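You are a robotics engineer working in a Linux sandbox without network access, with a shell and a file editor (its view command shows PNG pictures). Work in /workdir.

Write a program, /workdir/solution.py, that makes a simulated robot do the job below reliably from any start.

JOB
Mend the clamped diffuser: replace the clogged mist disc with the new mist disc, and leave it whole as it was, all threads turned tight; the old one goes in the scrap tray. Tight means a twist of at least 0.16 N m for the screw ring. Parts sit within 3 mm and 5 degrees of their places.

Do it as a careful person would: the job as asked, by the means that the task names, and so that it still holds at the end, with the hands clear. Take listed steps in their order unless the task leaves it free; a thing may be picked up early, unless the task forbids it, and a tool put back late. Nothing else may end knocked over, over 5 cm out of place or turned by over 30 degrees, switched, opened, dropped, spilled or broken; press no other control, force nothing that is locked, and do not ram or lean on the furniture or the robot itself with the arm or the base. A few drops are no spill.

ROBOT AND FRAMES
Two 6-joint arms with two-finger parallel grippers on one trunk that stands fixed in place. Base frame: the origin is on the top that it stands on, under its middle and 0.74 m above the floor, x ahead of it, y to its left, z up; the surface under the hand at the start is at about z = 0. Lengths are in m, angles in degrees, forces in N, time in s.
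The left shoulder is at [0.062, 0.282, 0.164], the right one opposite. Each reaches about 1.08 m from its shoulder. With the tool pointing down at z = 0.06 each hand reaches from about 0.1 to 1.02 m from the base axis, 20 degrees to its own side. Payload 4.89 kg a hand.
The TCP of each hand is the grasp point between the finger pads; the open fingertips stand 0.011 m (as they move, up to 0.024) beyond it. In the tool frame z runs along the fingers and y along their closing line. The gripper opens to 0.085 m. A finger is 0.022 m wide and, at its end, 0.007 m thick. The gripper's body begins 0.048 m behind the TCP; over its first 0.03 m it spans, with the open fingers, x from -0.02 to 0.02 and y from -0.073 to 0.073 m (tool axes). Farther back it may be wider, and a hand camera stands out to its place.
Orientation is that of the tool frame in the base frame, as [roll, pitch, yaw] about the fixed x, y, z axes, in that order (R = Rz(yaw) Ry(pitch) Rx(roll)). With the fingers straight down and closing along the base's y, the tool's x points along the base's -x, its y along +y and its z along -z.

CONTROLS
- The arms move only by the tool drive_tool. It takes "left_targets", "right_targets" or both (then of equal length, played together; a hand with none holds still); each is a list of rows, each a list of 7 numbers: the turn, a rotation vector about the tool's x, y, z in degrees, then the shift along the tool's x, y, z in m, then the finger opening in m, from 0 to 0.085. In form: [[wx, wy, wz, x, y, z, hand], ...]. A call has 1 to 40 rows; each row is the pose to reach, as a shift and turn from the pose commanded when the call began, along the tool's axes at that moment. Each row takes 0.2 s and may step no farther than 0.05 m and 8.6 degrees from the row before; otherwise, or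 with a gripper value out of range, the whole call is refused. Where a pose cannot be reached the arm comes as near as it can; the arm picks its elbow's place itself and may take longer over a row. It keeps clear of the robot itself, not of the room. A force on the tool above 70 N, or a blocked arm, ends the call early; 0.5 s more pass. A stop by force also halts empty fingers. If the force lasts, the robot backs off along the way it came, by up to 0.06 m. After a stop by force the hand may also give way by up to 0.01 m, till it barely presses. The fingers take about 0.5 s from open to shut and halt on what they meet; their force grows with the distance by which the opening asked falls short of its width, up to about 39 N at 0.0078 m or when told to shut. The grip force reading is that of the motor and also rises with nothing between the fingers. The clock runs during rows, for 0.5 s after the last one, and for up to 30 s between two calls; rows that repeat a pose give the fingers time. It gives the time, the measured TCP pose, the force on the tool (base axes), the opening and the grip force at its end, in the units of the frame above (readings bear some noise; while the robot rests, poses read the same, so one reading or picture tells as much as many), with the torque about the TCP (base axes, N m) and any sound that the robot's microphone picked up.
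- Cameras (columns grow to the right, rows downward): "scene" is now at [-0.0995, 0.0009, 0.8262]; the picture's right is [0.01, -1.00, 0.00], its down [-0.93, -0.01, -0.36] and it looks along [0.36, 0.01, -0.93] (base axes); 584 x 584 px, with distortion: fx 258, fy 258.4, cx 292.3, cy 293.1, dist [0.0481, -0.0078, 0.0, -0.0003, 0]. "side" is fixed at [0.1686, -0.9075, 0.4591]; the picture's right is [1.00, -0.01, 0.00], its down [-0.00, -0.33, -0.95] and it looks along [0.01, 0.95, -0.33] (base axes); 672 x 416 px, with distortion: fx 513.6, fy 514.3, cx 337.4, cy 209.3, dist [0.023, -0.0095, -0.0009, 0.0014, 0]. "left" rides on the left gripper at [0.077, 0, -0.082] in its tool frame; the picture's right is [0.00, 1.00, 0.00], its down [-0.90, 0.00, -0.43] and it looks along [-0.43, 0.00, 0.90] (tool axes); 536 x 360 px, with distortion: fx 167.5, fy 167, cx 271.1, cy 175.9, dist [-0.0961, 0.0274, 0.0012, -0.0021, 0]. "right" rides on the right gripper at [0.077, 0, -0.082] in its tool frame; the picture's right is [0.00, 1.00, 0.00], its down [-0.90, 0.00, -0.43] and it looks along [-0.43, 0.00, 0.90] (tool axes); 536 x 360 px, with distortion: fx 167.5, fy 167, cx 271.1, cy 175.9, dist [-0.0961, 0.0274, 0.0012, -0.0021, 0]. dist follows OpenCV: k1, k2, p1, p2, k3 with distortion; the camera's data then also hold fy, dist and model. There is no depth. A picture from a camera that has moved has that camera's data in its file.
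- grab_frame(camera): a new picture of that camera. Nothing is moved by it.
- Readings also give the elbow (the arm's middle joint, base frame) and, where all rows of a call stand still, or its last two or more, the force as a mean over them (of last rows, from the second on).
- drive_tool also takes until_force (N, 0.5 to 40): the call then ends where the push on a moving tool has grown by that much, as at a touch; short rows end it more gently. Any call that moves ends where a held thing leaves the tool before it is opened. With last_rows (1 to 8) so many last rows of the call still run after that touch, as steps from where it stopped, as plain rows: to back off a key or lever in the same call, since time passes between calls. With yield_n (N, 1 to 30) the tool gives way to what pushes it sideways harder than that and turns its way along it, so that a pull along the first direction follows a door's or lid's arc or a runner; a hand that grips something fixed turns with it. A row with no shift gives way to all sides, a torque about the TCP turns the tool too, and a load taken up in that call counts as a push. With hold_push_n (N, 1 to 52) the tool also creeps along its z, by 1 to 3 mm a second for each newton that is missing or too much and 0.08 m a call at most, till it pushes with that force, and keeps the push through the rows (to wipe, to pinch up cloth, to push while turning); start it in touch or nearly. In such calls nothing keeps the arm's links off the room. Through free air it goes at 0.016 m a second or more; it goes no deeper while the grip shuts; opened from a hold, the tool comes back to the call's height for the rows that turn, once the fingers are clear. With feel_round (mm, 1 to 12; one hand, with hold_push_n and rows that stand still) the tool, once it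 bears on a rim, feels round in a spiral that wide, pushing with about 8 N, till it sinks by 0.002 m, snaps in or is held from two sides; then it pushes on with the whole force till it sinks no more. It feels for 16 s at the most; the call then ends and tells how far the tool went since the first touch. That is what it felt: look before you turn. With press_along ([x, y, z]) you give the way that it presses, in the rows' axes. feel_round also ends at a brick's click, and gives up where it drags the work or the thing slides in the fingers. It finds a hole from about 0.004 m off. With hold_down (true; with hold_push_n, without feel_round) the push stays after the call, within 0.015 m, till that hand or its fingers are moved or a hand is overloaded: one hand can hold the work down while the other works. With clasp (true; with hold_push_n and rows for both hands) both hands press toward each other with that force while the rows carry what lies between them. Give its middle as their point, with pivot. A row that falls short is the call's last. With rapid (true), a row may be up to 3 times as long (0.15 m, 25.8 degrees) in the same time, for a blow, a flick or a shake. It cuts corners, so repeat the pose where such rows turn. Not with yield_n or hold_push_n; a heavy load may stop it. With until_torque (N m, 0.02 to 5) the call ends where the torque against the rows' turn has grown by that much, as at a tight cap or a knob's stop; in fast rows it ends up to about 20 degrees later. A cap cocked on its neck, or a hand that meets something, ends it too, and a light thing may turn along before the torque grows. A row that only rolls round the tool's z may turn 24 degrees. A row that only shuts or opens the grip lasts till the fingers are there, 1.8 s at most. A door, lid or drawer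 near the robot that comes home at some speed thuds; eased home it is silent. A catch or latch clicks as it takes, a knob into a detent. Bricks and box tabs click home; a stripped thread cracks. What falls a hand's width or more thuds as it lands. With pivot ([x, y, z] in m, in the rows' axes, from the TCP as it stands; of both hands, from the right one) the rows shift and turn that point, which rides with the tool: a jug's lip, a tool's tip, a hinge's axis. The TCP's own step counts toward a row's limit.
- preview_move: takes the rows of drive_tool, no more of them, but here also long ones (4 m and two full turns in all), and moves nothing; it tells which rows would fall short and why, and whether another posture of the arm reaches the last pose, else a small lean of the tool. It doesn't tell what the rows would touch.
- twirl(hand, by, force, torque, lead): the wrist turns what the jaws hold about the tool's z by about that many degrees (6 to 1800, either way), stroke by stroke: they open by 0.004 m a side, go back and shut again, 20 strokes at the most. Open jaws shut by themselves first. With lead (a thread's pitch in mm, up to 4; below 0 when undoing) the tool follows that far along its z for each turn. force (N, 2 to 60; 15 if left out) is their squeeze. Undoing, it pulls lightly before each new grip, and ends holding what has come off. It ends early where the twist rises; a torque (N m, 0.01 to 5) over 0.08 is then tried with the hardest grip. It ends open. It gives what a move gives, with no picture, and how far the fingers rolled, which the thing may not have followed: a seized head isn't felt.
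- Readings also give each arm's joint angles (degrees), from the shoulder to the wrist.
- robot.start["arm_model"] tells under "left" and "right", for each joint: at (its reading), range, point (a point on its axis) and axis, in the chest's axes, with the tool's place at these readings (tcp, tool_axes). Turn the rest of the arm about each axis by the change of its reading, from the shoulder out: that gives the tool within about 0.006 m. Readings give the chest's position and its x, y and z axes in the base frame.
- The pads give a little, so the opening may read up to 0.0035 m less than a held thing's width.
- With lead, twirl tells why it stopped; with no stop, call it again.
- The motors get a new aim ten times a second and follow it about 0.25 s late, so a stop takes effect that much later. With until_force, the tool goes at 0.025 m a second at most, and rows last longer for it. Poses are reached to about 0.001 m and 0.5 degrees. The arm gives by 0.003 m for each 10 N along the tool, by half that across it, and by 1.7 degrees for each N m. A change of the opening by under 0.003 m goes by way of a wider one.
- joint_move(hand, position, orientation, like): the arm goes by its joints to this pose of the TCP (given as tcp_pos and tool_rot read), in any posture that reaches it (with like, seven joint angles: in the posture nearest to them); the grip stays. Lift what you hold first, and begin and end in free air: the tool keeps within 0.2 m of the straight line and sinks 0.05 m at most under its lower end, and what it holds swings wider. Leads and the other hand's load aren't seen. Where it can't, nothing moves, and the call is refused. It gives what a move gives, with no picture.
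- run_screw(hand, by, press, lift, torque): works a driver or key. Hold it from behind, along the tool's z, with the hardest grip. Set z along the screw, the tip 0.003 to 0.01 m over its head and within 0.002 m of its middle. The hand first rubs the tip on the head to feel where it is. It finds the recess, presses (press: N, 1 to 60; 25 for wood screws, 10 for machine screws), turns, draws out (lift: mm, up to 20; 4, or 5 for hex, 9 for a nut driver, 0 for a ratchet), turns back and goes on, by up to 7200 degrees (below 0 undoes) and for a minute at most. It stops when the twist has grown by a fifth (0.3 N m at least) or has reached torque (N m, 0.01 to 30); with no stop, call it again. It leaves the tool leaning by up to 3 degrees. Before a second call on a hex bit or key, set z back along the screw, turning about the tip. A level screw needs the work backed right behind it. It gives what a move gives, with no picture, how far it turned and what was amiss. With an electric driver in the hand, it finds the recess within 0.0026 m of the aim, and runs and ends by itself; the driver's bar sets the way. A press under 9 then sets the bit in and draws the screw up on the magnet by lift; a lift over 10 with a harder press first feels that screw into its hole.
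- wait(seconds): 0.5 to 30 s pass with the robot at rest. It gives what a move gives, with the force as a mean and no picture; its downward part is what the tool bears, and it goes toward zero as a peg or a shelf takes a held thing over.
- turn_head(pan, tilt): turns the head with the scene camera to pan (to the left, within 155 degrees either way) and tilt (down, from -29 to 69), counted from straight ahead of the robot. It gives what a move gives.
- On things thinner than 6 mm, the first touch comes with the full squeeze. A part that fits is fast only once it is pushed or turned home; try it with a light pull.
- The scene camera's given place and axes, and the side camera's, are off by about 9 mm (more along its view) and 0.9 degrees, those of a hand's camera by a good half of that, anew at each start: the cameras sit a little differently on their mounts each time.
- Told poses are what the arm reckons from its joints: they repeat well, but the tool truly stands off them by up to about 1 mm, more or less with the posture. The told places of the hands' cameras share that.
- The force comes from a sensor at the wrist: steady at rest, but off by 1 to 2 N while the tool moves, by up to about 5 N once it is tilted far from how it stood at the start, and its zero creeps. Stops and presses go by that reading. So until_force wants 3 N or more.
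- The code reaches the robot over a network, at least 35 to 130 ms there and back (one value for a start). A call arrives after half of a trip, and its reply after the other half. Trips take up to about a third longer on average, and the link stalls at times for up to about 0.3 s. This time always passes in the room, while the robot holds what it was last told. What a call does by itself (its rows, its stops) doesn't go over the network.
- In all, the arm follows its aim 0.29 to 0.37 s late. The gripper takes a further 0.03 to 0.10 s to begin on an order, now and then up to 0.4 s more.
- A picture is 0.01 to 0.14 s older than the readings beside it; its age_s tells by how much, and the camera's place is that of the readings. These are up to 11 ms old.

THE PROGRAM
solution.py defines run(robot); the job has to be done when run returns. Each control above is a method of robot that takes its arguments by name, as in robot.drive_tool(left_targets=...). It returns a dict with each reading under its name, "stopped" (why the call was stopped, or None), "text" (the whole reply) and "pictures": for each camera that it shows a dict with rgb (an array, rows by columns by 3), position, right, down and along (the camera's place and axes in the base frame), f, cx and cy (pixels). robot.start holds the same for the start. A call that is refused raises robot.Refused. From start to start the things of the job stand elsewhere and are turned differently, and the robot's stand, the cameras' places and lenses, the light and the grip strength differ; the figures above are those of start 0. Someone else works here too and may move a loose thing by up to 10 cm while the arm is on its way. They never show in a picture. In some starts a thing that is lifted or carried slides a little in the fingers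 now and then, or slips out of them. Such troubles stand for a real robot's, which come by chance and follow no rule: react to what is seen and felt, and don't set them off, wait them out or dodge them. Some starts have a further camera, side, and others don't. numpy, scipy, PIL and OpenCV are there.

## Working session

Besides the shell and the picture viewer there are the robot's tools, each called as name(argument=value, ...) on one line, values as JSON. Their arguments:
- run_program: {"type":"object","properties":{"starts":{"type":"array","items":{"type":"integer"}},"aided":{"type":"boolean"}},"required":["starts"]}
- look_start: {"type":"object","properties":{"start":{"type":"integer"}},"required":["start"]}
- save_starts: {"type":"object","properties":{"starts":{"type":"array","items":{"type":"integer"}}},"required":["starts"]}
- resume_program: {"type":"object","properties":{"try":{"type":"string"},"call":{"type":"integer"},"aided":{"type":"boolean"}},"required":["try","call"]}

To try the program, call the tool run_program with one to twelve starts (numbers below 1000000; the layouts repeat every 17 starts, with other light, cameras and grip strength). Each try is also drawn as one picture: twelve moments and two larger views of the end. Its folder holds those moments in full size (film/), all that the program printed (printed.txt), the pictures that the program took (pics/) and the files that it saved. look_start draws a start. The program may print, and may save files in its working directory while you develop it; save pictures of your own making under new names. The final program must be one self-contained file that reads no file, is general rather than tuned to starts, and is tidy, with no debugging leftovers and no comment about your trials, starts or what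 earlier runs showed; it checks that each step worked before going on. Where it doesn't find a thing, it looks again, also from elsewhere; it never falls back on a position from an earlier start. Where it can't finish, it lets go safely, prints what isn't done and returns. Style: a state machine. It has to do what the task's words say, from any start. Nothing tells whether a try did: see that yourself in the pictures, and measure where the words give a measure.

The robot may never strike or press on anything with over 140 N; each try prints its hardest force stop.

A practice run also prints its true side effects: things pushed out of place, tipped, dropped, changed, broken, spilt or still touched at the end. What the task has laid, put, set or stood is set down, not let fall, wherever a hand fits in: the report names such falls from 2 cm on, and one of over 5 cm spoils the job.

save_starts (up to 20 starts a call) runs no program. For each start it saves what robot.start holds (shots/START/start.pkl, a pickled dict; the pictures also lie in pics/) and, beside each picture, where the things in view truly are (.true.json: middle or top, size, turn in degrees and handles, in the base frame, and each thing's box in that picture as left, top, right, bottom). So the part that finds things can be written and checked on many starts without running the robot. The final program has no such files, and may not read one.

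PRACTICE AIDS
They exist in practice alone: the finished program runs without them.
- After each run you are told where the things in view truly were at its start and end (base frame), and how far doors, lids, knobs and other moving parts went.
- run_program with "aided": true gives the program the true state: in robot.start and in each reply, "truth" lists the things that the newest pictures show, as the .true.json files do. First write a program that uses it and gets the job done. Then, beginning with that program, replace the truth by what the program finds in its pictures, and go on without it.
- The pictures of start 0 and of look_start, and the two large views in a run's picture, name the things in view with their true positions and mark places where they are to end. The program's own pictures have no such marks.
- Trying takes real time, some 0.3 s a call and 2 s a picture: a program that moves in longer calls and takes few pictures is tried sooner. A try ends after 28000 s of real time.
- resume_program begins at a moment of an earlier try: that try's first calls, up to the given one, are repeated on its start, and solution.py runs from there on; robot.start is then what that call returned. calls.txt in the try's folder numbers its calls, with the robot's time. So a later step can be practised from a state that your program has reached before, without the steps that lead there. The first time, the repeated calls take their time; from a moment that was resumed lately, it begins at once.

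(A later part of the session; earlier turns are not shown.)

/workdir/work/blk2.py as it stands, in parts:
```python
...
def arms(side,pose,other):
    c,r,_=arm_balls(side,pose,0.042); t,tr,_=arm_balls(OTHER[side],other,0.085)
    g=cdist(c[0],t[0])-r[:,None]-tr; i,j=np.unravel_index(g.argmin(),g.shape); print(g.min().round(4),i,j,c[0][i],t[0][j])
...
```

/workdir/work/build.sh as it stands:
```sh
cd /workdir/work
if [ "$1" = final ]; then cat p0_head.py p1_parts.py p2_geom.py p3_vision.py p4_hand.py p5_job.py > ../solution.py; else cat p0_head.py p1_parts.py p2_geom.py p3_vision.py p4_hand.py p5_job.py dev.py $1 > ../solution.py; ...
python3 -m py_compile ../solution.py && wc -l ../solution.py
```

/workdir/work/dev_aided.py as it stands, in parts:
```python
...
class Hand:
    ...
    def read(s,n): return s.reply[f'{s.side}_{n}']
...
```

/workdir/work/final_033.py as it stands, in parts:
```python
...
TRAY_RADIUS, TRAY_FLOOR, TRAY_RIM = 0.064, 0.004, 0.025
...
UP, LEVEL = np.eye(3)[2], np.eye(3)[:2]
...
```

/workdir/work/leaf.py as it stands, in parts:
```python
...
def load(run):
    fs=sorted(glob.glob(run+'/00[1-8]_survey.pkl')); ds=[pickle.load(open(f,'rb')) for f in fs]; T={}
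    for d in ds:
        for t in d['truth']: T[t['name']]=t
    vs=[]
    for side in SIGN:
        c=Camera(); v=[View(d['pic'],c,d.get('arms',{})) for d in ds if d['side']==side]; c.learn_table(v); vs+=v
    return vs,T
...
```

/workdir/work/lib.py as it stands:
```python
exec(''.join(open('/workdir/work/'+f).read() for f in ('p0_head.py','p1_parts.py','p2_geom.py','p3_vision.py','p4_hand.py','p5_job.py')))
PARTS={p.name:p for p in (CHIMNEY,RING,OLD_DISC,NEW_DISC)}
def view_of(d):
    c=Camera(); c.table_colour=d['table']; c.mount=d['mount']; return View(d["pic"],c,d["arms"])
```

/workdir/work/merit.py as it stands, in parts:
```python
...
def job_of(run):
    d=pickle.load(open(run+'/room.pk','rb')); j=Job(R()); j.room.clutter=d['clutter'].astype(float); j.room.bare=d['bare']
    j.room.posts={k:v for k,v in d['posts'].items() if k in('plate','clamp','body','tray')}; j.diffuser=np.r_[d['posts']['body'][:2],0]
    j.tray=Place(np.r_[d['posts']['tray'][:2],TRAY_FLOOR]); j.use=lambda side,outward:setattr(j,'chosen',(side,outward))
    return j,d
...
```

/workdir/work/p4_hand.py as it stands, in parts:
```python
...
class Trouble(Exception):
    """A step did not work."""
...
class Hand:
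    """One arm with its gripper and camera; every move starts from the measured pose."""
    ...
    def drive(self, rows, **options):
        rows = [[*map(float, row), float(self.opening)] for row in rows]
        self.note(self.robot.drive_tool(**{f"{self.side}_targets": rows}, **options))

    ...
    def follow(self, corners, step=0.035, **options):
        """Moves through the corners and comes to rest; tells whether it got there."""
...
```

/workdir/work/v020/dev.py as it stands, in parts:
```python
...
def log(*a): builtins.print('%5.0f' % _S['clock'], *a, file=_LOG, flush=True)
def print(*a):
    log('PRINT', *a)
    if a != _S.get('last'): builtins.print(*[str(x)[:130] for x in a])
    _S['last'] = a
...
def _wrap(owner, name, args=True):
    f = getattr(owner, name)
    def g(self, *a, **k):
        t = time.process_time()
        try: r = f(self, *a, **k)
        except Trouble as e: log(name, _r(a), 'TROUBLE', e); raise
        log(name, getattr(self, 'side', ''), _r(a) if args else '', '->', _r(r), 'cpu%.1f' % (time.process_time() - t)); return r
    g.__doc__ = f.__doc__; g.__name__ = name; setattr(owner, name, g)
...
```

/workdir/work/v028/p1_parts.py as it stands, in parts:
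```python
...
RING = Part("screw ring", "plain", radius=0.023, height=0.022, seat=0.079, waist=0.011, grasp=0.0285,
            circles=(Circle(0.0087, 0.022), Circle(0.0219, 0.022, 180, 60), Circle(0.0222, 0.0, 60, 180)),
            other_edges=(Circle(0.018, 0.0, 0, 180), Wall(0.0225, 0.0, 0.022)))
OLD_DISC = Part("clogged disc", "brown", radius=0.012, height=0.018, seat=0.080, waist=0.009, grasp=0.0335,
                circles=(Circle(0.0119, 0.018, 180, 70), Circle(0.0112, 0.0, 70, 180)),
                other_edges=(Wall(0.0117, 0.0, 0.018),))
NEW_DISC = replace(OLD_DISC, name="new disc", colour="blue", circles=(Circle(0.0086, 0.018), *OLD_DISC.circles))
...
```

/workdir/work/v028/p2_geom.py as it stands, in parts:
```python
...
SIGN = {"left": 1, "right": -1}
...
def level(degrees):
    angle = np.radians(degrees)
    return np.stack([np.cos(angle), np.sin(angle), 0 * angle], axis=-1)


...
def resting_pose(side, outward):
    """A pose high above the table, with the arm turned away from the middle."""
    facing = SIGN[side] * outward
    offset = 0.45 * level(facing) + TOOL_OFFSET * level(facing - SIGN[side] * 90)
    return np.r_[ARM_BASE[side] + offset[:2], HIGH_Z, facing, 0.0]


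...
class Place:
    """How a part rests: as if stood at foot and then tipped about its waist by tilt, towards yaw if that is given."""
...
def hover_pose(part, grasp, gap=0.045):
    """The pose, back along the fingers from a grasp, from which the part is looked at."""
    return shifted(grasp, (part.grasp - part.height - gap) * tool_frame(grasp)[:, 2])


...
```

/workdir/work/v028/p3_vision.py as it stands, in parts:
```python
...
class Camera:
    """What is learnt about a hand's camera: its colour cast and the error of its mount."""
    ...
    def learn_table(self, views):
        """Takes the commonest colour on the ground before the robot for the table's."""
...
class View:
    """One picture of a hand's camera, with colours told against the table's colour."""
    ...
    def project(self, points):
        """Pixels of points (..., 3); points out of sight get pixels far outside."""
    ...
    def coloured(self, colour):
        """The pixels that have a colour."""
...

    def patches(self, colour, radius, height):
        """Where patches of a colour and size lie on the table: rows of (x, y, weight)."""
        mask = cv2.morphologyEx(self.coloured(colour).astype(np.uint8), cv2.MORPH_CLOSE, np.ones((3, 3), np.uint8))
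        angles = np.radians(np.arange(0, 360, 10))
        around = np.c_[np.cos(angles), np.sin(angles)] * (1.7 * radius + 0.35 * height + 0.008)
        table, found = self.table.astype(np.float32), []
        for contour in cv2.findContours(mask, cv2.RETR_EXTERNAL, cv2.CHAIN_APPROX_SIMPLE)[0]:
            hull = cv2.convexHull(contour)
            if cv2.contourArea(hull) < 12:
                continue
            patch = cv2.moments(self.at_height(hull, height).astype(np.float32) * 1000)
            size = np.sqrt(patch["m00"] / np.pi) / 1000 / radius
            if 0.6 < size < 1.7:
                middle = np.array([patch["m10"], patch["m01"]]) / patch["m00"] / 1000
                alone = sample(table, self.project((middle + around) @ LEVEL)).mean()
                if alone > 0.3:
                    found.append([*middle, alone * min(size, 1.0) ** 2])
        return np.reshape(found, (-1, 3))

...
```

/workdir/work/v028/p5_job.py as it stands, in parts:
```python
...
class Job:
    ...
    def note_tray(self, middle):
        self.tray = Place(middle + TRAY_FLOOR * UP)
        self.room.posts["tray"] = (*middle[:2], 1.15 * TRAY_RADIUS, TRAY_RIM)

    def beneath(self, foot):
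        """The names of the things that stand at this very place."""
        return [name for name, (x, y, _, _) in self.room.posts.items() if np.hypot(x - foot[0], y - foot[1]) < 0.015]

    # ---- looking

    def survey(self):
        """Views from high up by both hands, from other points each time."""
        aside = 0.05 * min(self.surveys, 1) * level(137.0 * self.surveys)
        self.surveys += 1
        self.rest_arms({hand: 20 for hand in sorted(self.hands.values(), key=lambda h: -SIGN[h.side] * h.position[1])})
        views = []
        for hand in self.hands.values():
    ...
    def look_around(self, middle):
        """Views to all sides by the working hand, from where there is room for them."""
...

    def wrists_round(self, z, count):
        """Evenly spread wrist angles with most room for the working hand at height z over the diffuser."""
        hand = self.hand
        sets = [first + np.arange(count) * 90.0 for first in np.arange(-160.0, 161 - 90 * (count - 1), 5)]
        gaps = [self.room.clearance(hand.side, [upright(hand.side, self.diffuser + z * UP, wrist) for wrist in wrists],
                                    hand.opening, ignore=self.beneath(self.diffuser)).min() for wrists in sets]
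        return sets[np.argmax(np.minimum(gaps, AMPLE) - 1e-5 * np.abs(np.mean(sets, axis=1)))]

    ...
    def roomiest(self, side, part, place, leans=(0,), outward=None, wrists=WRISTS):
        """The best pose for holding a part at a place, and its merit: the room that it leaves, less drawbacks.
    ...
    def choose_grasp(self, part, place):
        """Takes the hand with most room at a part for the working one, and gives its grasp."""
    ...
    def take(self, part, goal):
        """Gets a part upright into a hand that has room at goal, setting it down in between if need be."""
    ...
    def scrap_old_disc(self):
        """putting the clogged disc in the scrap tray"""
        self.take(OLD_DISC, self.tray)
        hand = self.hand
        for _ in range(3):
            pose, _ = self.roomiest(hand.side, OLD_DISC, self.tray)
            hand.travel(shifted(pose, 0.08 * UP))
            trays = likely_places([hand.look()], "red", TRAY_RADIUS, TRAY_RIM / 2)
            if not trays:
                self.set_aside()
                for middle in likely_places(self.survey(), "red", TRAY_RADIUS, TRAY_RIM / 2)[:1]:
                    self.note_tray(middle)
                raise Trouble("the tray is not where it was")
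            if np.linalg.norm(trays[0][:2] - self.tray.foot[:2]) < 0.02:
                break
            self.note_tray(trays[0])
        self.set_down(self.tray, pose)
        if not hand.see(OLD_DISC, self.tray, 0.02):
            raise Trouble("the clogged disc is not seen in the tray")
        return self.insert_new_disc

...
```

run_program(starts=[204,205,206,207,208,209,210,211,212,213,214,215])

```text
start 204: the program ran to its end; ended at 1040 s after 352 calls; force stops 0; side effects: none; picture: runs/033_start204/film.png
truly, at the start (base frame, m): mist disc middle [0.049, 0.184, 0.009], turned -109.0 degrees; screw ring middle [0.12, 0.05, 0.09], turned -90.0 degrees; diffuser chimney middle [0.12, 0.05, 0.108], turned -90.0 degrees; clogged mist disc middle [0.12, 0.05, 0.089], turned -90.0 degrees; scrap tray top [0.17, -0.23, 0.004], turned -94.0 degrees; kitchen roll middle [0.51, 0.36, 0.115], turned -50.0 degrees; leaflet middle [0.377, -0.037, 0.133], turned -88.0 degrees
truly, at the end (base frame, m): mist disc middle [0.12, 0.05, 0.089], turned -136.0 degrees; screw ring middle [0.12, 0.05, 0.09], turned 96.0 degrees; diffuser chimney middle [0.12, 0.049, 0.108], turned -90.0 degrees; clogged mist disc middle [0.167, -0.233, 0.013], turned -69.0 degrees; scrap tray top [0.17, -0.23, 0.004], turned -94.0 degrees; kitchen roll middle [0.51, 0.36, 0.115], turned -50.0 degrees; bean tin middle [0.1, -1.07, 0.025], turned -82.0 degrees
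While unscrewing the ring: the screw ring slipped out of the fingers.
While unscrewing the ring: the screw ring slipped out of the fingers.
The diffuser is mended.

start 205: the program ran to its end; ended at 426 s after 144 calls; force stops 0; side effects: none; picture: runs/033_start205/film.png
truly, at the start (base frame, m): mist disc middle [0.211, 0.233, 0.009], turned 60.0 degrees; diffuser chimney middle [0.12, 0.05, 0.108], turned -90.0 degrees; scrap tray top [0.17, -0.23, 0.004], turned -94.0 degrees; leaflet middle [0.428, 0.007, 0.133], turned -105.0 degrees; kitchen roll middle [0.51, 0.36, 0.115], turned -50.0 degrees
truly, at the end (base frame, m): mist disc middle [0.211, 0.233, 0.009], turned 60.0 degrees; screw ring middle [0.26, 0.08, 0.011], turned -84.0 degrees; diffuser chimney middle [0.221, -0.061, 0.032], turned -146.0 degrees; clogged mist disc middle [0.175, -0.198, 0.013], turned -145.0 degrees; scrap tray top [0.17, -0.23, 0.004], turned -94.0 degrees; kitchen roll middle [0.51, 0.36, 0.115], turned -50.0 degrees; bean tin middle [0.1, -1.07, 0.025], turned -82.0 degrees
While putting the clogged disc in the scrap tray: the clogged disc slipped out of the fingers.
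While putting the clogged disc in the scrap tray: the clogged disc is lost.
Not done: putting the clogged disc in the scrap tray; putting in the new disc; setting the ring on its thread; tightening the ring; putting back the chimney.

start 206: the program ran to its end; ended at 548 s after 178 calls; force stops 0; side effects: none; picture: runs/033_start206/film.png
truly, at the start (base frame, m): mist disc middle [0.03, 0.195, 0.009], turned -145.0 degrees; screw ring middle [0.12, 0.15, 0.09], turned -90.0 degrees; diffuser chimney middle [0.12, 0.15, 0.108], turned -90.0 degrees; clogged mist disc middle [0.12, 0.15, 0.089], turned -90.0 degrees; scrap tray top [0.17, -0.13, 0.004], turned -94.0 degrees; kitchen roll middle [0.51, 0.46, 0.115], turned -50.0 degrees; leaflet middle [0.402, 0.09, 0.133], turned -101.0 degrees
truly, at the end (base frame, m): mist disc middle [0.119, 0.15, 0.089], turned 175.0 degrees; screw ring middle [0.12, 0.15, 0.09], turned 38.0 degrees; diffuser chimney middle [0.12, 0.15, 0.108], turned -90.0 degrees; clogged mist disc middle [0.17, -0.131, 0.013], turned -121.0 degrees; scrap tray top [0.17, -0.13, 0.004], turned -94.0 degrees; kitchen roll middle [0.51, 0.46, 0.115], turned -50.0 degrees; bean tin middle [0.1, -0.97, 0.025], turned -82.0 degrees
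The diffuser is mended.

start 207: the program ran to its end; ended at 537 s after 171 calls; force stops 0; side effects: none; picture: runs/033_start207/film.png
truly, at the start (base frame, m): mist disc middle [0.063, 0.298, 0.009], turned -77.0 degrees; screw ring middle [0.07, 0.1, 0.09], turned -90.0 degrees; diffuser chimney middle [0.07, 0.1, 0.108], turned -90.0 degrees; clogged mist disc middle [0.07, 0.1, 0.089], turned -90.0 degrees; scrap tray top [0.12, -0.18, 0.004], turned -94.0 degrees; kitchen roll middle [0.46, 0.41, 0.115], turned -50.0 degrees; leaflet middle [0.339, 0.022, 0.133], turned -105.0 degrees
truly, at the end (base frame, m): mist disc middle [0.069, 0.1, 0.089], turned -97.0 degrees; screw ring middle [0.07, 0.1, 0.09], turned 41.0 degrees; diffuser chimney middle [0.07, 0.1, 0.108], turned -90.0 degrees; clogged mist disc middle [0.122, -0.182, 0.013], turned -68.0 degrees; scrap tray top [0.12, -0.18, 0.004], turned -94.0 degrees; kitchen roll middle [0.46, 0.41, 0.115], turned -50.0 degrees; bean tin middle [0.05, -1.02, 0.025], turned -82.0 degrees
The diffuser is mended.

start 208: the program ran to its end; ended at 577 s after 182 calls; force stops 0; side effects: none; picture: runs/033_start208/film.png
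truly, at the start (base frame, m): mist disc middle [0.264, -0.387, 0.009], turned 28.0 degrees; screw ring middle [0.08, -0.15, 0.09], turned 90.0 degrees; diffuser chimney middle [0.08, -0.15, 0.108], turned 90.0 degrees; clogged mist disc middle [0.08, -0.15, 0.089], turned 90.0 degrees; scrap tray top [0.03, 0.13, 0.004], turned 86.0 degrees
truly, at the end (base frame, m): mist disc middle [0.08, -0.149, 0.089], turned 21.0 degrees; screw ring middle [0.08, -0.15, 0.09], turned -159.0 degrees; diffuser chimney middle [0.081, -0.15, 0.108], turned 90.0 degrees; clogged mist disc middle [0.027, 0.127, 0.013], turned 125.0 degrees; scrap tray top [0.03, 0.13, 0.004], turned 86.0 degrees
The diffuser is mended.

start 209: the program ran to its end; ended at 553 s after 177 calls; force stops 0; side effects: none; picture: runs/033_start209/film.png
truly, at the start (base frame, m): mist disc middle [0.133, 0.311, 0.009], turned -174.0 degrees; diffuser chimney middle [0.07, 0.15, 0.108], turned -90.0 degrees; clogged mist disc middle [0.07, 0.15, 0.089], turned -90.0 degrees; scrap tray top [0.12, -0.13, 0.004], turned -94.0 degrees; kitchen roll middle [0.46, 0.46, 0.115], turned -50.0 degrees
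truly, at the end (base frame, m): mist disc middle [0.069, 0.151, 0.089], turned -24.0 degrees; screw ring middle [0.07, 0.15, 0.09], turned 19.0 degrees; diffuser chimney middle [0.071, 0.149, 0.108], turned -90.0 degrees; clogged mist disc middle [0.115, -0.132, 0.013], turned -72.0 degrees; scrap tray top [0.12, -0.13, 0.004], turned -94.0 degrees; kitchen roll middle [0.46, 0.46, 0.115], turned -50.0 degrees; bean tin middle [0.05, -0.97, 0.025], turned -82.0 degrees
The diffuser is mended.

start 210: the program ran to its end; ended at 531 s after 170 calls; force stops 0; side effects: none; picture: runs/033_start210/film.png
truly, at the start (base frame, m): mist disc middle [0.221, 0.249, 0.009], turned -121.0 degrees; screw ring middle [0.12, 0.05, 0.09], turned -90.0 degrees; diffuser chimney middle [0.12, 0.05, 0.108], turned -90.0 degrees; clogged mist disc middle [0.12, 0.05, 0.089], turned -90.0 degrees; scrap tray top [0.17, -0.23, 0.004], turned -94.0 degrees; kitchen roll middle [0.51, 0.36, 0.115], turned -50.0 degrees; leaflet middle [0.387, -0.033, 0.133], turned -80.0 degrees
truly, at the end (base frame, m): mist disc middle [0.12, 0.05, 0.089], turned -54.0 degrees; screw ring middle [0.12, 0.05, 0.09], turned -100.0 degrees; diffuser chimney middle [0.12, 0.049, 0.108], turned -90.0 degrees; clogged mist disc middle [0.171, -0.236, 0.013], turned -144.0 degrees; scrap tray top [0.17, -0.23, 0.004], turned -94.0 degrees; kitchen roll middle [0.51, 0.36, 0.115], turned -50.0 degrees; bean tin middle [0.1, -1.07, 0.025], turned -82.0 degrees
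The diffuser is mended.

start 211: the program ran to its end; ended at 598 s after 185 calls; force stops 0; side effects: none; picture: runs/033_start211/film.png
truly, at the start (base frame, m): mist disc middle [0.181, 0.289, 0.009], turned 125.0 degrees; screw ring middle [0.12, 0.15, 0.09], turned -90.0 degrees; diffuser chimney middle [0.12, 0.15, 0.108], turned -90.0 degrees; clogged mist disc middle [0.12, 0.15, 0.089], turned -90.0 degrees; scrap tray top [0.17, -0.13, 0.004], turned -94.0 degrees; kitchen roll middle [0.51, 0.46, 0.115], turned -50.0 degrees; leaflet middle [0.385, 0.023, 0.133], turned -94.0 degrees
truly, at the end (base frame, m): mist disc middle [0.119, 0.149, 0.089], turned 126.0 degrees; screw ring middle [0.12, 0.15, 0.09], turned 39.0 degrees; diffuser chimney middle [0.12, 0.149, 0.108], turned -91.0 degrees; clogged mist disc middle [0.17, -0.137, 0.013], turned -122.0 degrees; scrap tray top [0.17, -0.13, 0.004], turned -94.0 degrees; kitchen roll middle [0.51, 0.46, 0.115], turned -50.0 degrees; bean tin middle [0.1, -0.97, 0.025], turned -82.0 degrees
The diffuser is mended.

start 212: the program ran to its end; ended at 573 s after 191 calls; force stops 0; side effects: none; picture: runs/033_start212/film.png
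truly, at the start (base frame, m): mist disc middle [0.108, 0.187, 0.009], turned 56.0 degrees; screw ring middle [0.12, 0.05, 0.09], turned -90.0 degrees; diffuser chimney middle [0.12, 0.05, 0.108], turned -90.0 degrees; clogged mist disc middle [0.12, 0.05, 0.089], turned -90.0 degrees; scrap tray top [0.17, -0.23, 0.004], turned -94.0 degrees; kitchen roll middle [0.51, 0.36, 0.115], turned -50.0 degrees; leaflet middle [0.413, 0.041, 0.133], turned -85.0 degrees
truly, at the end (base frame, m): mist disc middle [0.119, 0.05, 0.089], turned 50.0 degrees; screw ring middle [0.12, 0.05, 0.09], turned -105.0 degrees; diffuser chimney middle [0.121, 0.049, 0.108], turned -90.0 degrees; clogged mist disc middle [0.171, -0.23, 0.013], turned -144.0 degrees; scrap tray top [0.17, -0.23, 0.004], turned -94.0 degrees; kitchen roll middle [0.51, 0.36, 0.115], turned -50.0 degrees; bean tin middle [0.1, -1.07, 0.025], turned -82.0 degrees
The diffuser is mended.

start 213: the program ran to its end; ended at 485 s after 158 calls; force stops 0; side effects: none; picture: runs/033_start213/film.png
truly, at the start (base frame, m): mist disc middle [0.219, -0.151, 0.009], turned 22.0 degrees; screw ring middle [0.13, -0.1, 0.09], turned 90.0 degrees; diffuser chimney middle [0.13, -0.1, 0.108], turned 90.0 degrees; scrap tray top [0.08, 0.18, 0.004], turned 86.0 degrees
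truly, at the end (base frame, m): mist disc middle [0.131, -0.1, 0.089], turned 57.0 degrees; screw ring middle [0.13, -0.1, 0.09], turned -146.0 degrees; diffuser chimney middle [0.13, -0.099, 0.108], turned 91.0 degrees; clogged mist disc middle [0.082, 0.18, 0.013], turned 82.0 degrees; scrap tray top [0.08, 0.18, 0.004], turned 86.0 degrees
The diffuser is mended.

start 214: the program ran to its end; ended at 575 s after 180 calls; force stops 0; side effects: none; picture: runs/033_start214/film.png
truly, at the start (base frame, m): mist disc middle [0.076, 0.237, 0.009], turned -123.0 degrees; screw ring middle [0.07, 0.1, 0.09], turned -90.0 degrees; diffuser chimney middle [0.07, 0.1, 0.108], turned -90.0 degrees; clogged mist disc middle [0.07, 0.1, 0.089], turned -90.0 degrees; scrap tray top [0.12, -0.18, 0.004], turned -94.0 degrees; kitchen roll middle [0.46, 0.41, 0.115], turned -50.0 degrees; leaflet middle [0.409, 0.035, 0.133], turned -90.0 degrees
truly, at the end (base frame, m): mist disc middle [0.07, 0.1, 0.089], turned -96.0 degrees; screw ring middle [0.07, 0.1, 0.09], turned 35.0 degrees; diffuser chimney middle [0.07, 0.1, 0.108], turned -90.0 degrees; clogged mist disc middle [0.128, -0.174, 0.013], turned -112.0 degrees; scrap tray top [0.12, -0.18, 0.004], turned -94.0 degrees; kitchen roll middle [0.46, 0.41, 0.115], turned -50.0 degrees; bean tin middle [0.05, -1.02, 0.025], turned -82.0 degrees
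The diffuser is mended.

start 215: the program ran to its end; ended at 496 s after 159 calls; force stops 0; side effects: none; picture: runs/033_start215/film.png
truly, at the start (base frame, m): mist disc middle [0.207, 0.1, 0.009], turned -37.0 degrees; screw ring middle [0.12, 0.15, 0.09], turned -90.0 degrees; diffuser chimney middle [0.12, 0.15, 0.108], turned -90.0 degrees; clogged mist disc middle [0.12, 0.15, 0.089], turned -90.0 degrees; scrap tray top [0.17, -0.13, 0.004], turned -94.0 degrees; leaflet middle [0.422, 0.102, 0.133], turned -106.0 degrees; kitchen roll middle [0.51, 0.46, 0.115], turned -50.0 degrees
truly, at the end (base frame, m): mist disc middle [0.12, 0.15, 0.089], turned -42.0 degrees; screw ring middle [0.12, 0.15, 0.09], turned 41.0 degrees; diffuser chimney middle [0.12, 0.149, 0.108], turned -90.0 degrees; clogged mist disc middle [0.165, -0.13, 0.013], turned -122.0 degrees; scrap tray top [0.17, -0.13, 0.004], turned -94.0 degrees; kitchen roll middle [0.51, 0.46, 0.115], turned -50.0 degrees; bean tin middle [0.1, -0.97, 0.025], turned -82.0 degrees
The diffuser is mended.
```

```bash
cd /workdir; md5sum solution.py; cp solution.py work/final_033.py; ls runs/033_start205/pics | tr '\n' ' '; echo; sed -n 60,144p runs/033_start205/calls.txt | sed 's/ s drive_tool/d/; s/ s grab_frame/G/' | tr '\n' ';'; echo; cat runs/033_start205/pics/$(ls runs/033_start205/pics | grep json | tail -1) | head -c 700
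```

```text
c8fd85cb0b172d13a995f6dae0de8530  solution.py
000_left.json 000_left.png 000_right.json 000_right.png 000_scene.json 000_scene.png 000_side.json 000_side.png 006_left.json 006_left.png 009_left.json 009_left.png 011_left.json 011_left.png 014_left.json 014_left.png 019_right.json 019_right.png 022_right.json 022_right.png 024_right.json 024_right.png 027_right.json 027_right.png 036_left.json 036_left.png 039_left.json 039_left.png 041_left.json 041_left.png 044_left.json 044_left.png 046_left.json 046_left.png 050_left.json 050_left.png 067_left.json 067_left.png 087_left.json 087_left.png 094_left.json 094_left.png 101_left.json 101_left.png 103_left.json 103_left.png 107_left.json 107_left.png 109_left.json 109_left.png 111_left.json 111_left.png 115_left.json 115_left.png 122_left.json 122_left.png 124_left.json 124_left.png 126_left.json 126_left.png 128_left.json 128_left.png 133_right.json 133_right.png 135_right.json 135_right.png 137_right.json 137_right.png 140_right.json 140_right.png 150_left.json 150_left.png 152_left.json 152_left.png 154_left.json 154_left.png 156_left.json 156_left.png 162_right.json 162_right.png 164_right.json 164_right.png 166_right.json 166_right.png 168_right.json 168_right.png 
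60 233.2d;61 236.8d;62 238.1d;63 239.2d;64 241.2d;65 243.5d;66 244.7d;67 246.9d;68 247.0G;69 248.6d;70 251.0d;71 252.8d;72 254.8d;73 258.0d;74 258.2G;75 260.1d;76 261.3d;77 262.9d;78 266.3d;79 267.7d;80 267.8G;81 272.2d;82 272.3G;83 277.6d;84 280.6d;85 280.7G;86 286.1d;87 286.2G;88 290.6d;89 290.7G;90 295.9d;91 299.1d;92 299.1G;93 303.4d;94 305.2d;95 309.7d;96 311.3d;97 314.1d;98 314.2G;99 319.0d;100 319.1G;101 321.7d;102 321.8G;103 326.0d;104 326.1G;105 330.9d;106 334.5d;107 337.5d;108 337.6G;109 342.5d;110 342.6G;111 345.2d;112 345.3G;113 349.5d;114 349.6G;115 354.0d;116 357.6d;117 359.2d;118 364.6d;119 366.2d;120 369.9d;121 371.5d;122 374.5d;123 374.6G;124 379.6d;125 379.7G;126 382.3d;127 382.4G;128 386.5d;129 386.8G;130 390.9d;131 394.5d;132 396.1d;133 398.7d;134 398.8G;135 403.8d;136 403.9G;137 406.5d;138 406.6G;139 410.8d;140 410.9G;141 415.7d;142 418.9d;143 424.2d;144 425.9d;
{"position": [0.1553, -0.23, 0.4313], "right": [-0.6353, 0.7722, 0.0035], "down": [0.698, 0.5722, 0.4306], "along": [0.3305, 0.2761, -0.9025], "f": 167.5, "cx": 271.1, "cy": 175.9, "fy": 167.0, "dist": [-0.0961, 0.0274, 0.0012, -0.0021, 0], "model": "radial", "age_s": 0.108}
```

View /workdir/runs/033_start205/film.png

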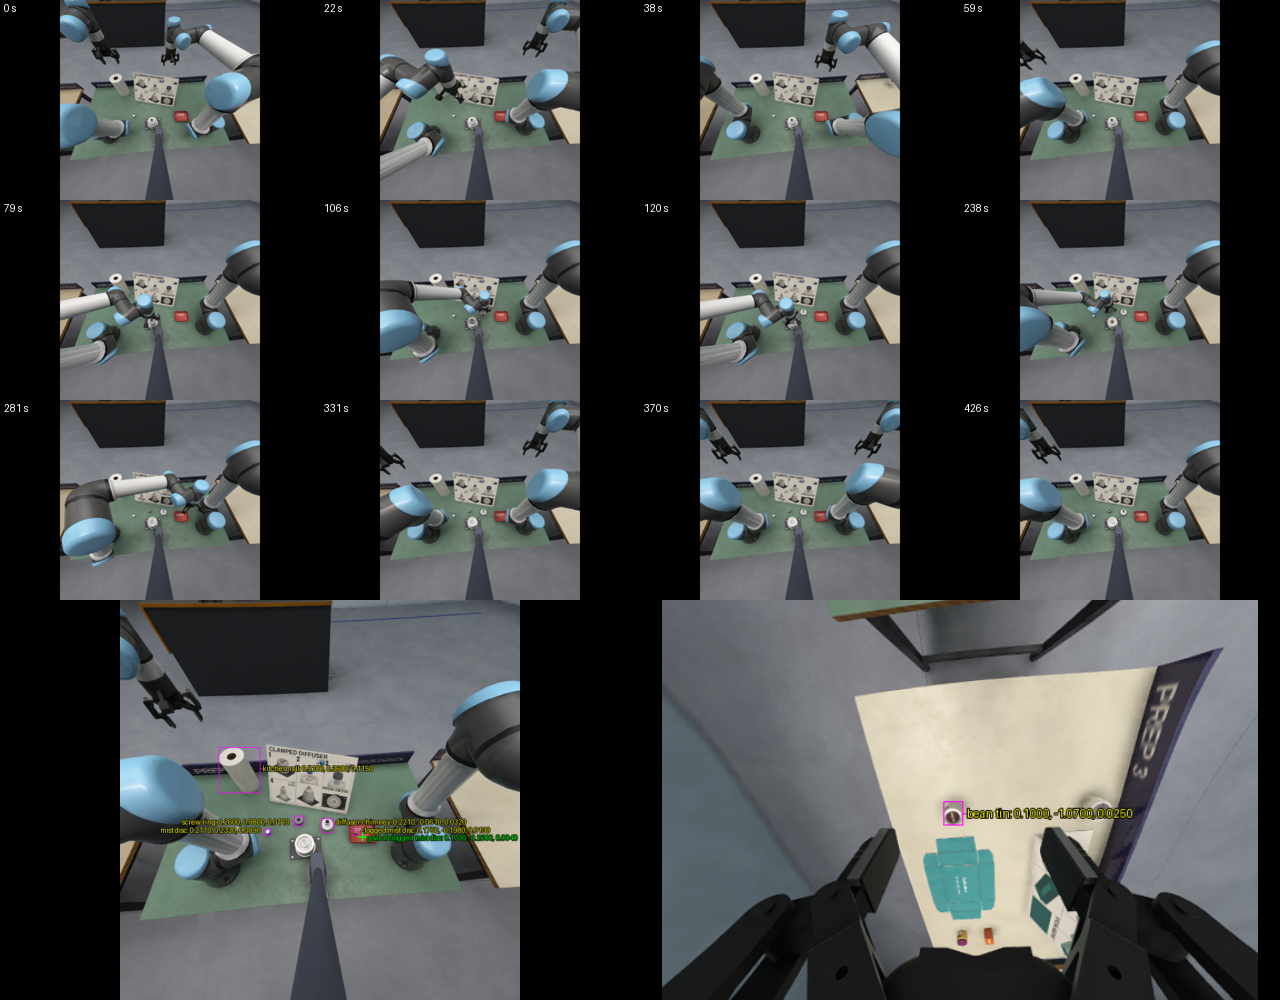

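```bash
cd /workdir/work; cat > t205.py <<'E'
from lib import *
import json,glob,sys
from PIL import Image
np.set_printoptions(suppress=True,precision=2,linewidth=200)
D='../runs/033_start205/pics/'
def pic(f):
    p=json.load(open(f[:-3]+'json')); p['rgb']=np.array(Image.open(f).convert('RGB')); return p
cams={s:Camera() for s in SIGN}; V={}
for f in sorted(glob.glob(D+'*.png')):
    n,s=f[len(D):-4].split('_')
    if int(n) and s in SIGN: V[int(n)]=View(pic(f),cams[s],{})
for s in SIGN: cams[s].learn_table([v for n,v in V.items() if n<30 and v.camera is cams[s]]); print(s,cams[s].table_colour)
P=np.array([0.175,-0.198,0.02]); tiles=[]
for n in (87,94,101,103,107,109,111,115,128,137,140):
    v=V[n]; Q=np.array([0.12,0.05,0.096]) if n==87 else P; u=v.project(Q)
    if not(20<u[0]<516 and 20<u[1]<340): continue
    x,y=u.round().astype(int); sl=np.s_[y-20:y+20,x-20:x+20]
    l,r,b=(t[sl] for t in v.tint); m=v.coloured('brown')[sl]
    k=np.unravel_index(np.argmin(b[12:28,12:28]),(16,16)); 
    print(n,'brown px',m.sum(),'most yellow: light %.0f red %.2f blue %.2f'%(l[12:28,12:28][k],r[12:28,12:28][k],b[12:28,12:28][k]))
    tiles.append(cv2.resize(np.r_[v.rgb[sl],np.dstack([m*255]*3)].astype(np.uint8),None,fx=4,fy=4,interpolation=cv2.INTER_NEAREST))
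Image.fromarray(np.concatenate(tiles,1)).save('v.png')
E
python3 t205.py
```

```text
left [0.83 1.   0.87]
right [0.84 1.   0.87]
87 brown px 476 most yellow: light 98 red 0.36 blue -0.34
94 brown px 5 most yellow: light 129 red 0.66 blue 0.07
101 brown px 174 most yellow: light 117 red 0.35 blue -0.34
103 brown px 156 most yellow: light 131 red 0.35 blue -0.34
107 brown px 149 most yellow: light 122 red 0.35 blue -0.33
109 brown px 58 most yellow: light 47 red 0.72 blue -0.39
111 brown px 126 most yellow: light 35 red 0.77 blue -0.38
115 brown px 193 most yellow: light 132 red 0.34 blue -0.34
128 brown px 0 most yellow: light 31 red 0.72 blue 0.01
137 brown px 78 most yellow: light 120 red 0.35 blue -0.33
140 brown px 78 most yellow: light 123 red 0.35 blue -0.32
```

View /workdir/work/v.png

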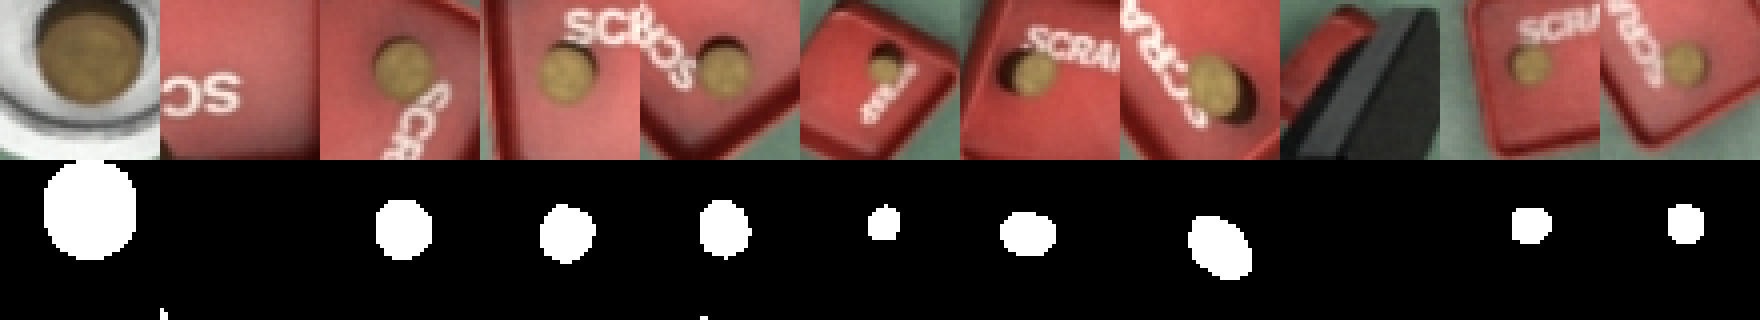

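```bash
cd /workdir/work; cat > t205b.py <<'E'
from merit import *
j,d=job_of('../runs/030_start115')
for s in SIGN: j.room.arms[s]=resting_pose(s,95); j.hands[s].pose=resting_pose(s,20)
for p in ([0.17,-0.23,0],[0.175,-0.198,0]):
    try: print(p,j.choose_grasp(OLD_DISC,Place(np.array(p))))
    except Trouble as e: print(p,e)
E
python3 t205b.py; python3 - <<'E'
import json,glob
for f in sorted(glob.glob('/workdir/shots/*/pics/*scene.true.json'))[:40]:
    t=json.load(open(f)); t=t if isinstance(t,list) else t.get('things',t)
    for x in t:
        if 'tray' in x['name'] and 'size' in x: print(x['size'],end=' ')
E
cat > ../solution.py <<'E'
def run(robot):
    print("\n".join(l[:300] for l in robot.start["text"].split("\n") if not l.startswith(("right", "chest", "head"))))
E
```

```text
[0.17, -0.23, 0] [  0.17   -0.23    0.034 -68.667   0.   ]
[0.175, -0.198, 0] no hand has room to take the clogged disc
[0.124, 0.094] [0.124, 0.094] [0.124, 0.094] [0.124, 0.094] [0.124, 0.094] [0.124, 0.094] [0.124, 0.094] [0.124, 0.094] [0.124, 0.094] [0.124, 0.094] [0.124, 0.094] [0.124, 0.094] [0.13, 0.1, 0.025] [0.124, 0.094] [0.124, 0.094] [0.124, 0.094] [0.124, 0.094] [0.124, 0.094] [0.124, 0.094] [0.124, 0.094] [0.124, 0.094] [0.124, 0.094] [0.124, 0.094] [0.124, 0.094] [0.124, 0.094] [0.124, 0.094] [0.124, 0.094] [0.124, 0.094] [0.13, 0.1, 0.025] [0.124, 0.094] [0.124, 0.094] 
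```

resume_program(try="033_start205", call=75)

```text
start 205: the program ran to its end; ended at 260 s after 0 calls; force stops 0; side effects: none; picture: runs/034_start205/film.png
truly, at the start (base frame, m): mist disc middle [0.211, 0.233, 0.009], turned 60.0 degrees; diffuser chimney middle [0.12, 0.05, 0.108], turned -90.0 degrees; scrap tray top [0.17, -0.23, 0.004], turned -94.0 degrees; leaflet middle [0.428, 0.007, 0.133], turned -105.0 degrees; kitchen roll middle [0.51, 0.36, 0.115], turned -50.0 degrees
truly, at the end (base frame, m): mist disc middle [0.211, 0.233, 0.009], turned 60.0 degrees; screw ring middle [0.26, 0.08, 0.011], turned -84.0 degrees; diffuser chimney middle [0.221, -0.061, 0.032], turned -146.0 degrees; clogged mist disc middle [0.175, -0.198, 0.013], turned -145.0 degrees; scrap tray top [0.17, -0.23, 0.004], turned -94.0 degrees; scrap tray middle [0.17, -0.23, 0.013], turned -94.0 degrees; leaflet middle [0.428, 0.007, 0.133], turned -105.0 degrees; bean tin middle [0.1, -1.07, 0.025], turned -82.0 degrees
clock: 260.1
left_tcp_pos: [0.1684, -0.2342, 0.0658]
left_tool_rot: [179.7, -0.1, 171.0]
left_ft_force: [0.4, 0.5, 0.2]
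left_mean force: [-0.17, -0.41, -1.21]
left_moment: [-0.1, 0.08, -0.01]
left_opening: 0.0168
left_grip_force: 0.2
left_joint angles: [69.0, 31.8, 0.0, 91.7, 123.3, 90.1, 60.0]
left_elbow: [0.1339, 0.208, 0.5249]
left joints allow a turn about the tool's z of: [230.0, -110.0]
stopped in row 4 (left hand): the held thing left the tool; the commanded pose is now the measured one
```

```bash
cd /workdir/work; cp final_033.py ../solution.py; mkdir -p v033; cp p?_*.py v033/; python3 - <<'E'
s=open('p3_vision.py').read()
old=s[s.index("    def patches(self, colour, radius, height):"):s.index("            patch = cv2.moments(")]
new='''    def hulls(self, colour):
        """The convex outlines of the patches of a colour."""
        mask = cv2.morphologyEx(self.coloured(colour).astype(np.uint8), cv2.MORPH_CLOSE, np.ones((3, 3), np.uint8))
        hulls = map(cv2.convexHull, cv2.findContours(mask, cv2.RETR_EXTERNAL, cv2.CHAIN_APPROX_SIMPLE)[0])
        return [hull for hull in hulls if cv2.contourArea(hull) >= 12]

    def shows_in_tray(self, part, middle):
        """Whether a patch of a part's colour and size lies within the outline of the tray at middle."""
        tray = np.zeros(self.table.shape, np.uint8)
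        for hull in self.hulls("red"):
            if cv2.pointPolygonTest(hull, self.project(middle), False) > 0:
                cv2.fillConvexPoly(tray, hull, 1)
        thickness = cv2.distanceTransform(tray & self.coloured(part.colour), cv2.DIST_L2, 3).max()
        return thickness > 0.6 * part.radius * self.focal[0] / np.linalg.norm(self.position - middle)

    def patches(self, colour, radius, height):
        """Where patches of a colour and size lie on the table: rows of (x, y, weight)."""
        angles = np.radians(np.arange(0, 360, 10))
        around = np.c_[np.cos(angles), np.sin(angles)] * (1.7 * radius + 0.35 * height + 0.008)
        table, found = self.table.astype(np.float32), []
        for hull in self.hulls(colour):
'''
open('p3_vision.py','w').write(s.replace(old,new))
s=open('p5_job.py').read()
old=s[s.index('        """The names of the things that stand at this very place."""'):s.index("    # ---- looking")]
new='''        """The names of the things that stand at this very place; the tray, being hollow, counts all over."""
        return [name for name, (x, y, radius, _) in self.room.posts.items()
                if np.hypot(x - foot[0], y - foot[1]) < (radius if name == "tray" else 0.015)]

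'''
s=s.replace(old,new)
s=s.replace('''        self.take(OLD_DISC, self.tray)
        hand = self.hand
''','''        if self.fell_into_tray():
            return self.insert_new_disc
        self.take(OLD_DISC, self.tray)
        hand = self.hand
''')
s=s.replace('''    def wrists_round(self, z, count):''','''    def fell_into_tray(self):
        """Whether the clogged disc, if it is neither held nor in the diffuser, is seen anywhere in the tray."""
        if self.hand.load or OLD_DISC in self.places and not self.places[OLD_DISC].on_table:
            return False
        views = self.look_around(self.tray.foot + 0.15 * UP)
        return any(view.shows_in_tray(OLD_DISC, self.tray.foot) for view in views)

    def wrists_round(self, z, count):''')
open('p5_job.py','w').write(s)
E
awk 'length>120' p?_*.py
cat > intray.py <<'E'
from lib import *
import pickle,glob,os
from multiprocessing import Pool
def one(run):
    out=[]
    if not os.path.exists(run+'/room.pk'): return out
    posts=pickle.load(open(run+'/room.pk','rb'))['posts']
    if 'tray' not in posts: return out
    mid=np.r_[posts['tray'][:2],TRAY_FLOOR]; last=None; tabs={}
    ds=[(f,pickle.load(open(f,'rb'))) for f in sorted(glob.glob(run+'/*.pkl'))]
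    for f,d in ds:
        if d['table'] is not None: tabs[d['side']]=d['table']
    for f,d in ds:
        for t in d['truth']:
            if t['name']=='clogged mist disc' and 'centre' in t: last=np.array(t['centre'])
        if d['load']=='clogged disc' or 'arms' not in d: continue
        d['table']=tabs[d['side']]; v=view_of(d); u=v.project(mid); off=v.position-mid
        if not(40<u[0]<496 and 30<u[1]<260) or np.linalg.norm(off[:2])>0.75*off[2] or off[2]>0.36: continue
        inside=last is not None and np.linalg.norm((last-mid)[:2])<0.06 and last[2]<0.02
        out.append((bool(inside),bool(v.shows_in_tray(OLD_DISC,mid)),f[8:]))
    return out
if __name__=='__main__':
    with Pool(2) as P: R=sum(P.map(one,sorted(glob.glob('../runs/02[0-7]_start*'))),[])
    print(Counter(r[:2] for r in R)); print([r for r in R if r[0]!=r[1]][:12])
E
OMP_NUM_THREADS=1 python3 intray.py; cat >> t205.py <<'E'
print([(n,bool(V[n].shows_in_tray(OLD_DISC,np.array([0.17,-0.23,0.004])))) for n in (24,27,101,103,107,111,115,137,140)])
E
python3 t205.py | tail -1
```

```text
[(24, False), (27, False), (101, True), (103, True), (107, True), (111, True), (115, True), (137, True), (140, True)]multiprocessing.pool.RemoteTraceback: 
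"""
Traceback (most recent call last):
  File "/workdir/work/intray.py", line 17, in one
    d['table']=tabs[d['side']]; v=view_of(d); u=v.project(mid); off=v.position-mid
               ~~~~^^^^^^^^^^^
KeyError: 'right'
"""

The above exception was the direct cause of the following exception:

Traceback (most recent call last):
  File "/workdir/work/intray.py", line 23, in <module>
    with Pool(2) as P: R=sum(P.map(one,sorted(glob.glob('../runs/02[0-7]_start*'))),[])
                             ~~~~~^^^^^^^^^^^^^^^^^^^^^^^^^^^^^^^^^^^^^^^^^^^^^^^^^
KeyError: 'right'
```

```bash
cd /workdir/work; sed -i "s/d\['table'\]=tabs\[d\['side'\]\]/d['table']=tabs.get(d['side'],next(iter(tabs.values())))/" intray.py; OMP_NUM_THREADS=1 python3 intray.py 2>&1 | tail -5 | cut -c1-900
cat > inject_tray.py <<'E'
_travel = Hand.travel
def _travel2(self, goal):
    job = _S['job']; part = self.load
    if 'rng' not in _S:
        rng = _S['rng'] = np.random.default_rng(int(self.robot.start['pictures']['scene']['rgb'].astype(np.int64).sum()) + 1)
        _S['plan'] = {OLD_DISC, [RING, NEW_DISC, None][rng.integers(3)]} - {None}
    rng = _S['rng']
    if part in _S['plan']:
        _S['plan'].discard(part)
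        for _ in range(60):
            lean = rng.choice([-24, 0, 24, 50]); z = rng.uniform(0.035, 0.06)
            xy = job.tray.foot[:2] + rng.uniform(0.0, 0.085 if part is OLD_DISC else 0.04) * level(rng.uniform(0, 360))[:2]
            pose, merit = job.roomiest(self.side, part, Place(np.r_[xy, z]), (lean,))
            if merit + 0.05 * (lean != 0) + 3e-4 * abs(lean) > 0.004: break
        else: return _travel(self, goal)
        _travel(self, pose)
        self.load = None; self.opening = min(2 * part.radius + 0.025, 0.085)
        self.drive([[0] * 6] * 3); log('DROP', part.name, pose)
        self.follow([hover_pose(part, self.pose)])
        raise Trouble('TEST DROP ' + part.name)
    _travel(self, goal)
Hand.travel = _travel2
_wrap(Job, 'fell_into_tray')
E
sh build.sh inject_tray.py
```

```text
Counter({(True, True): 82, (False, False): 33})
[]
1547 ../solution.py
```

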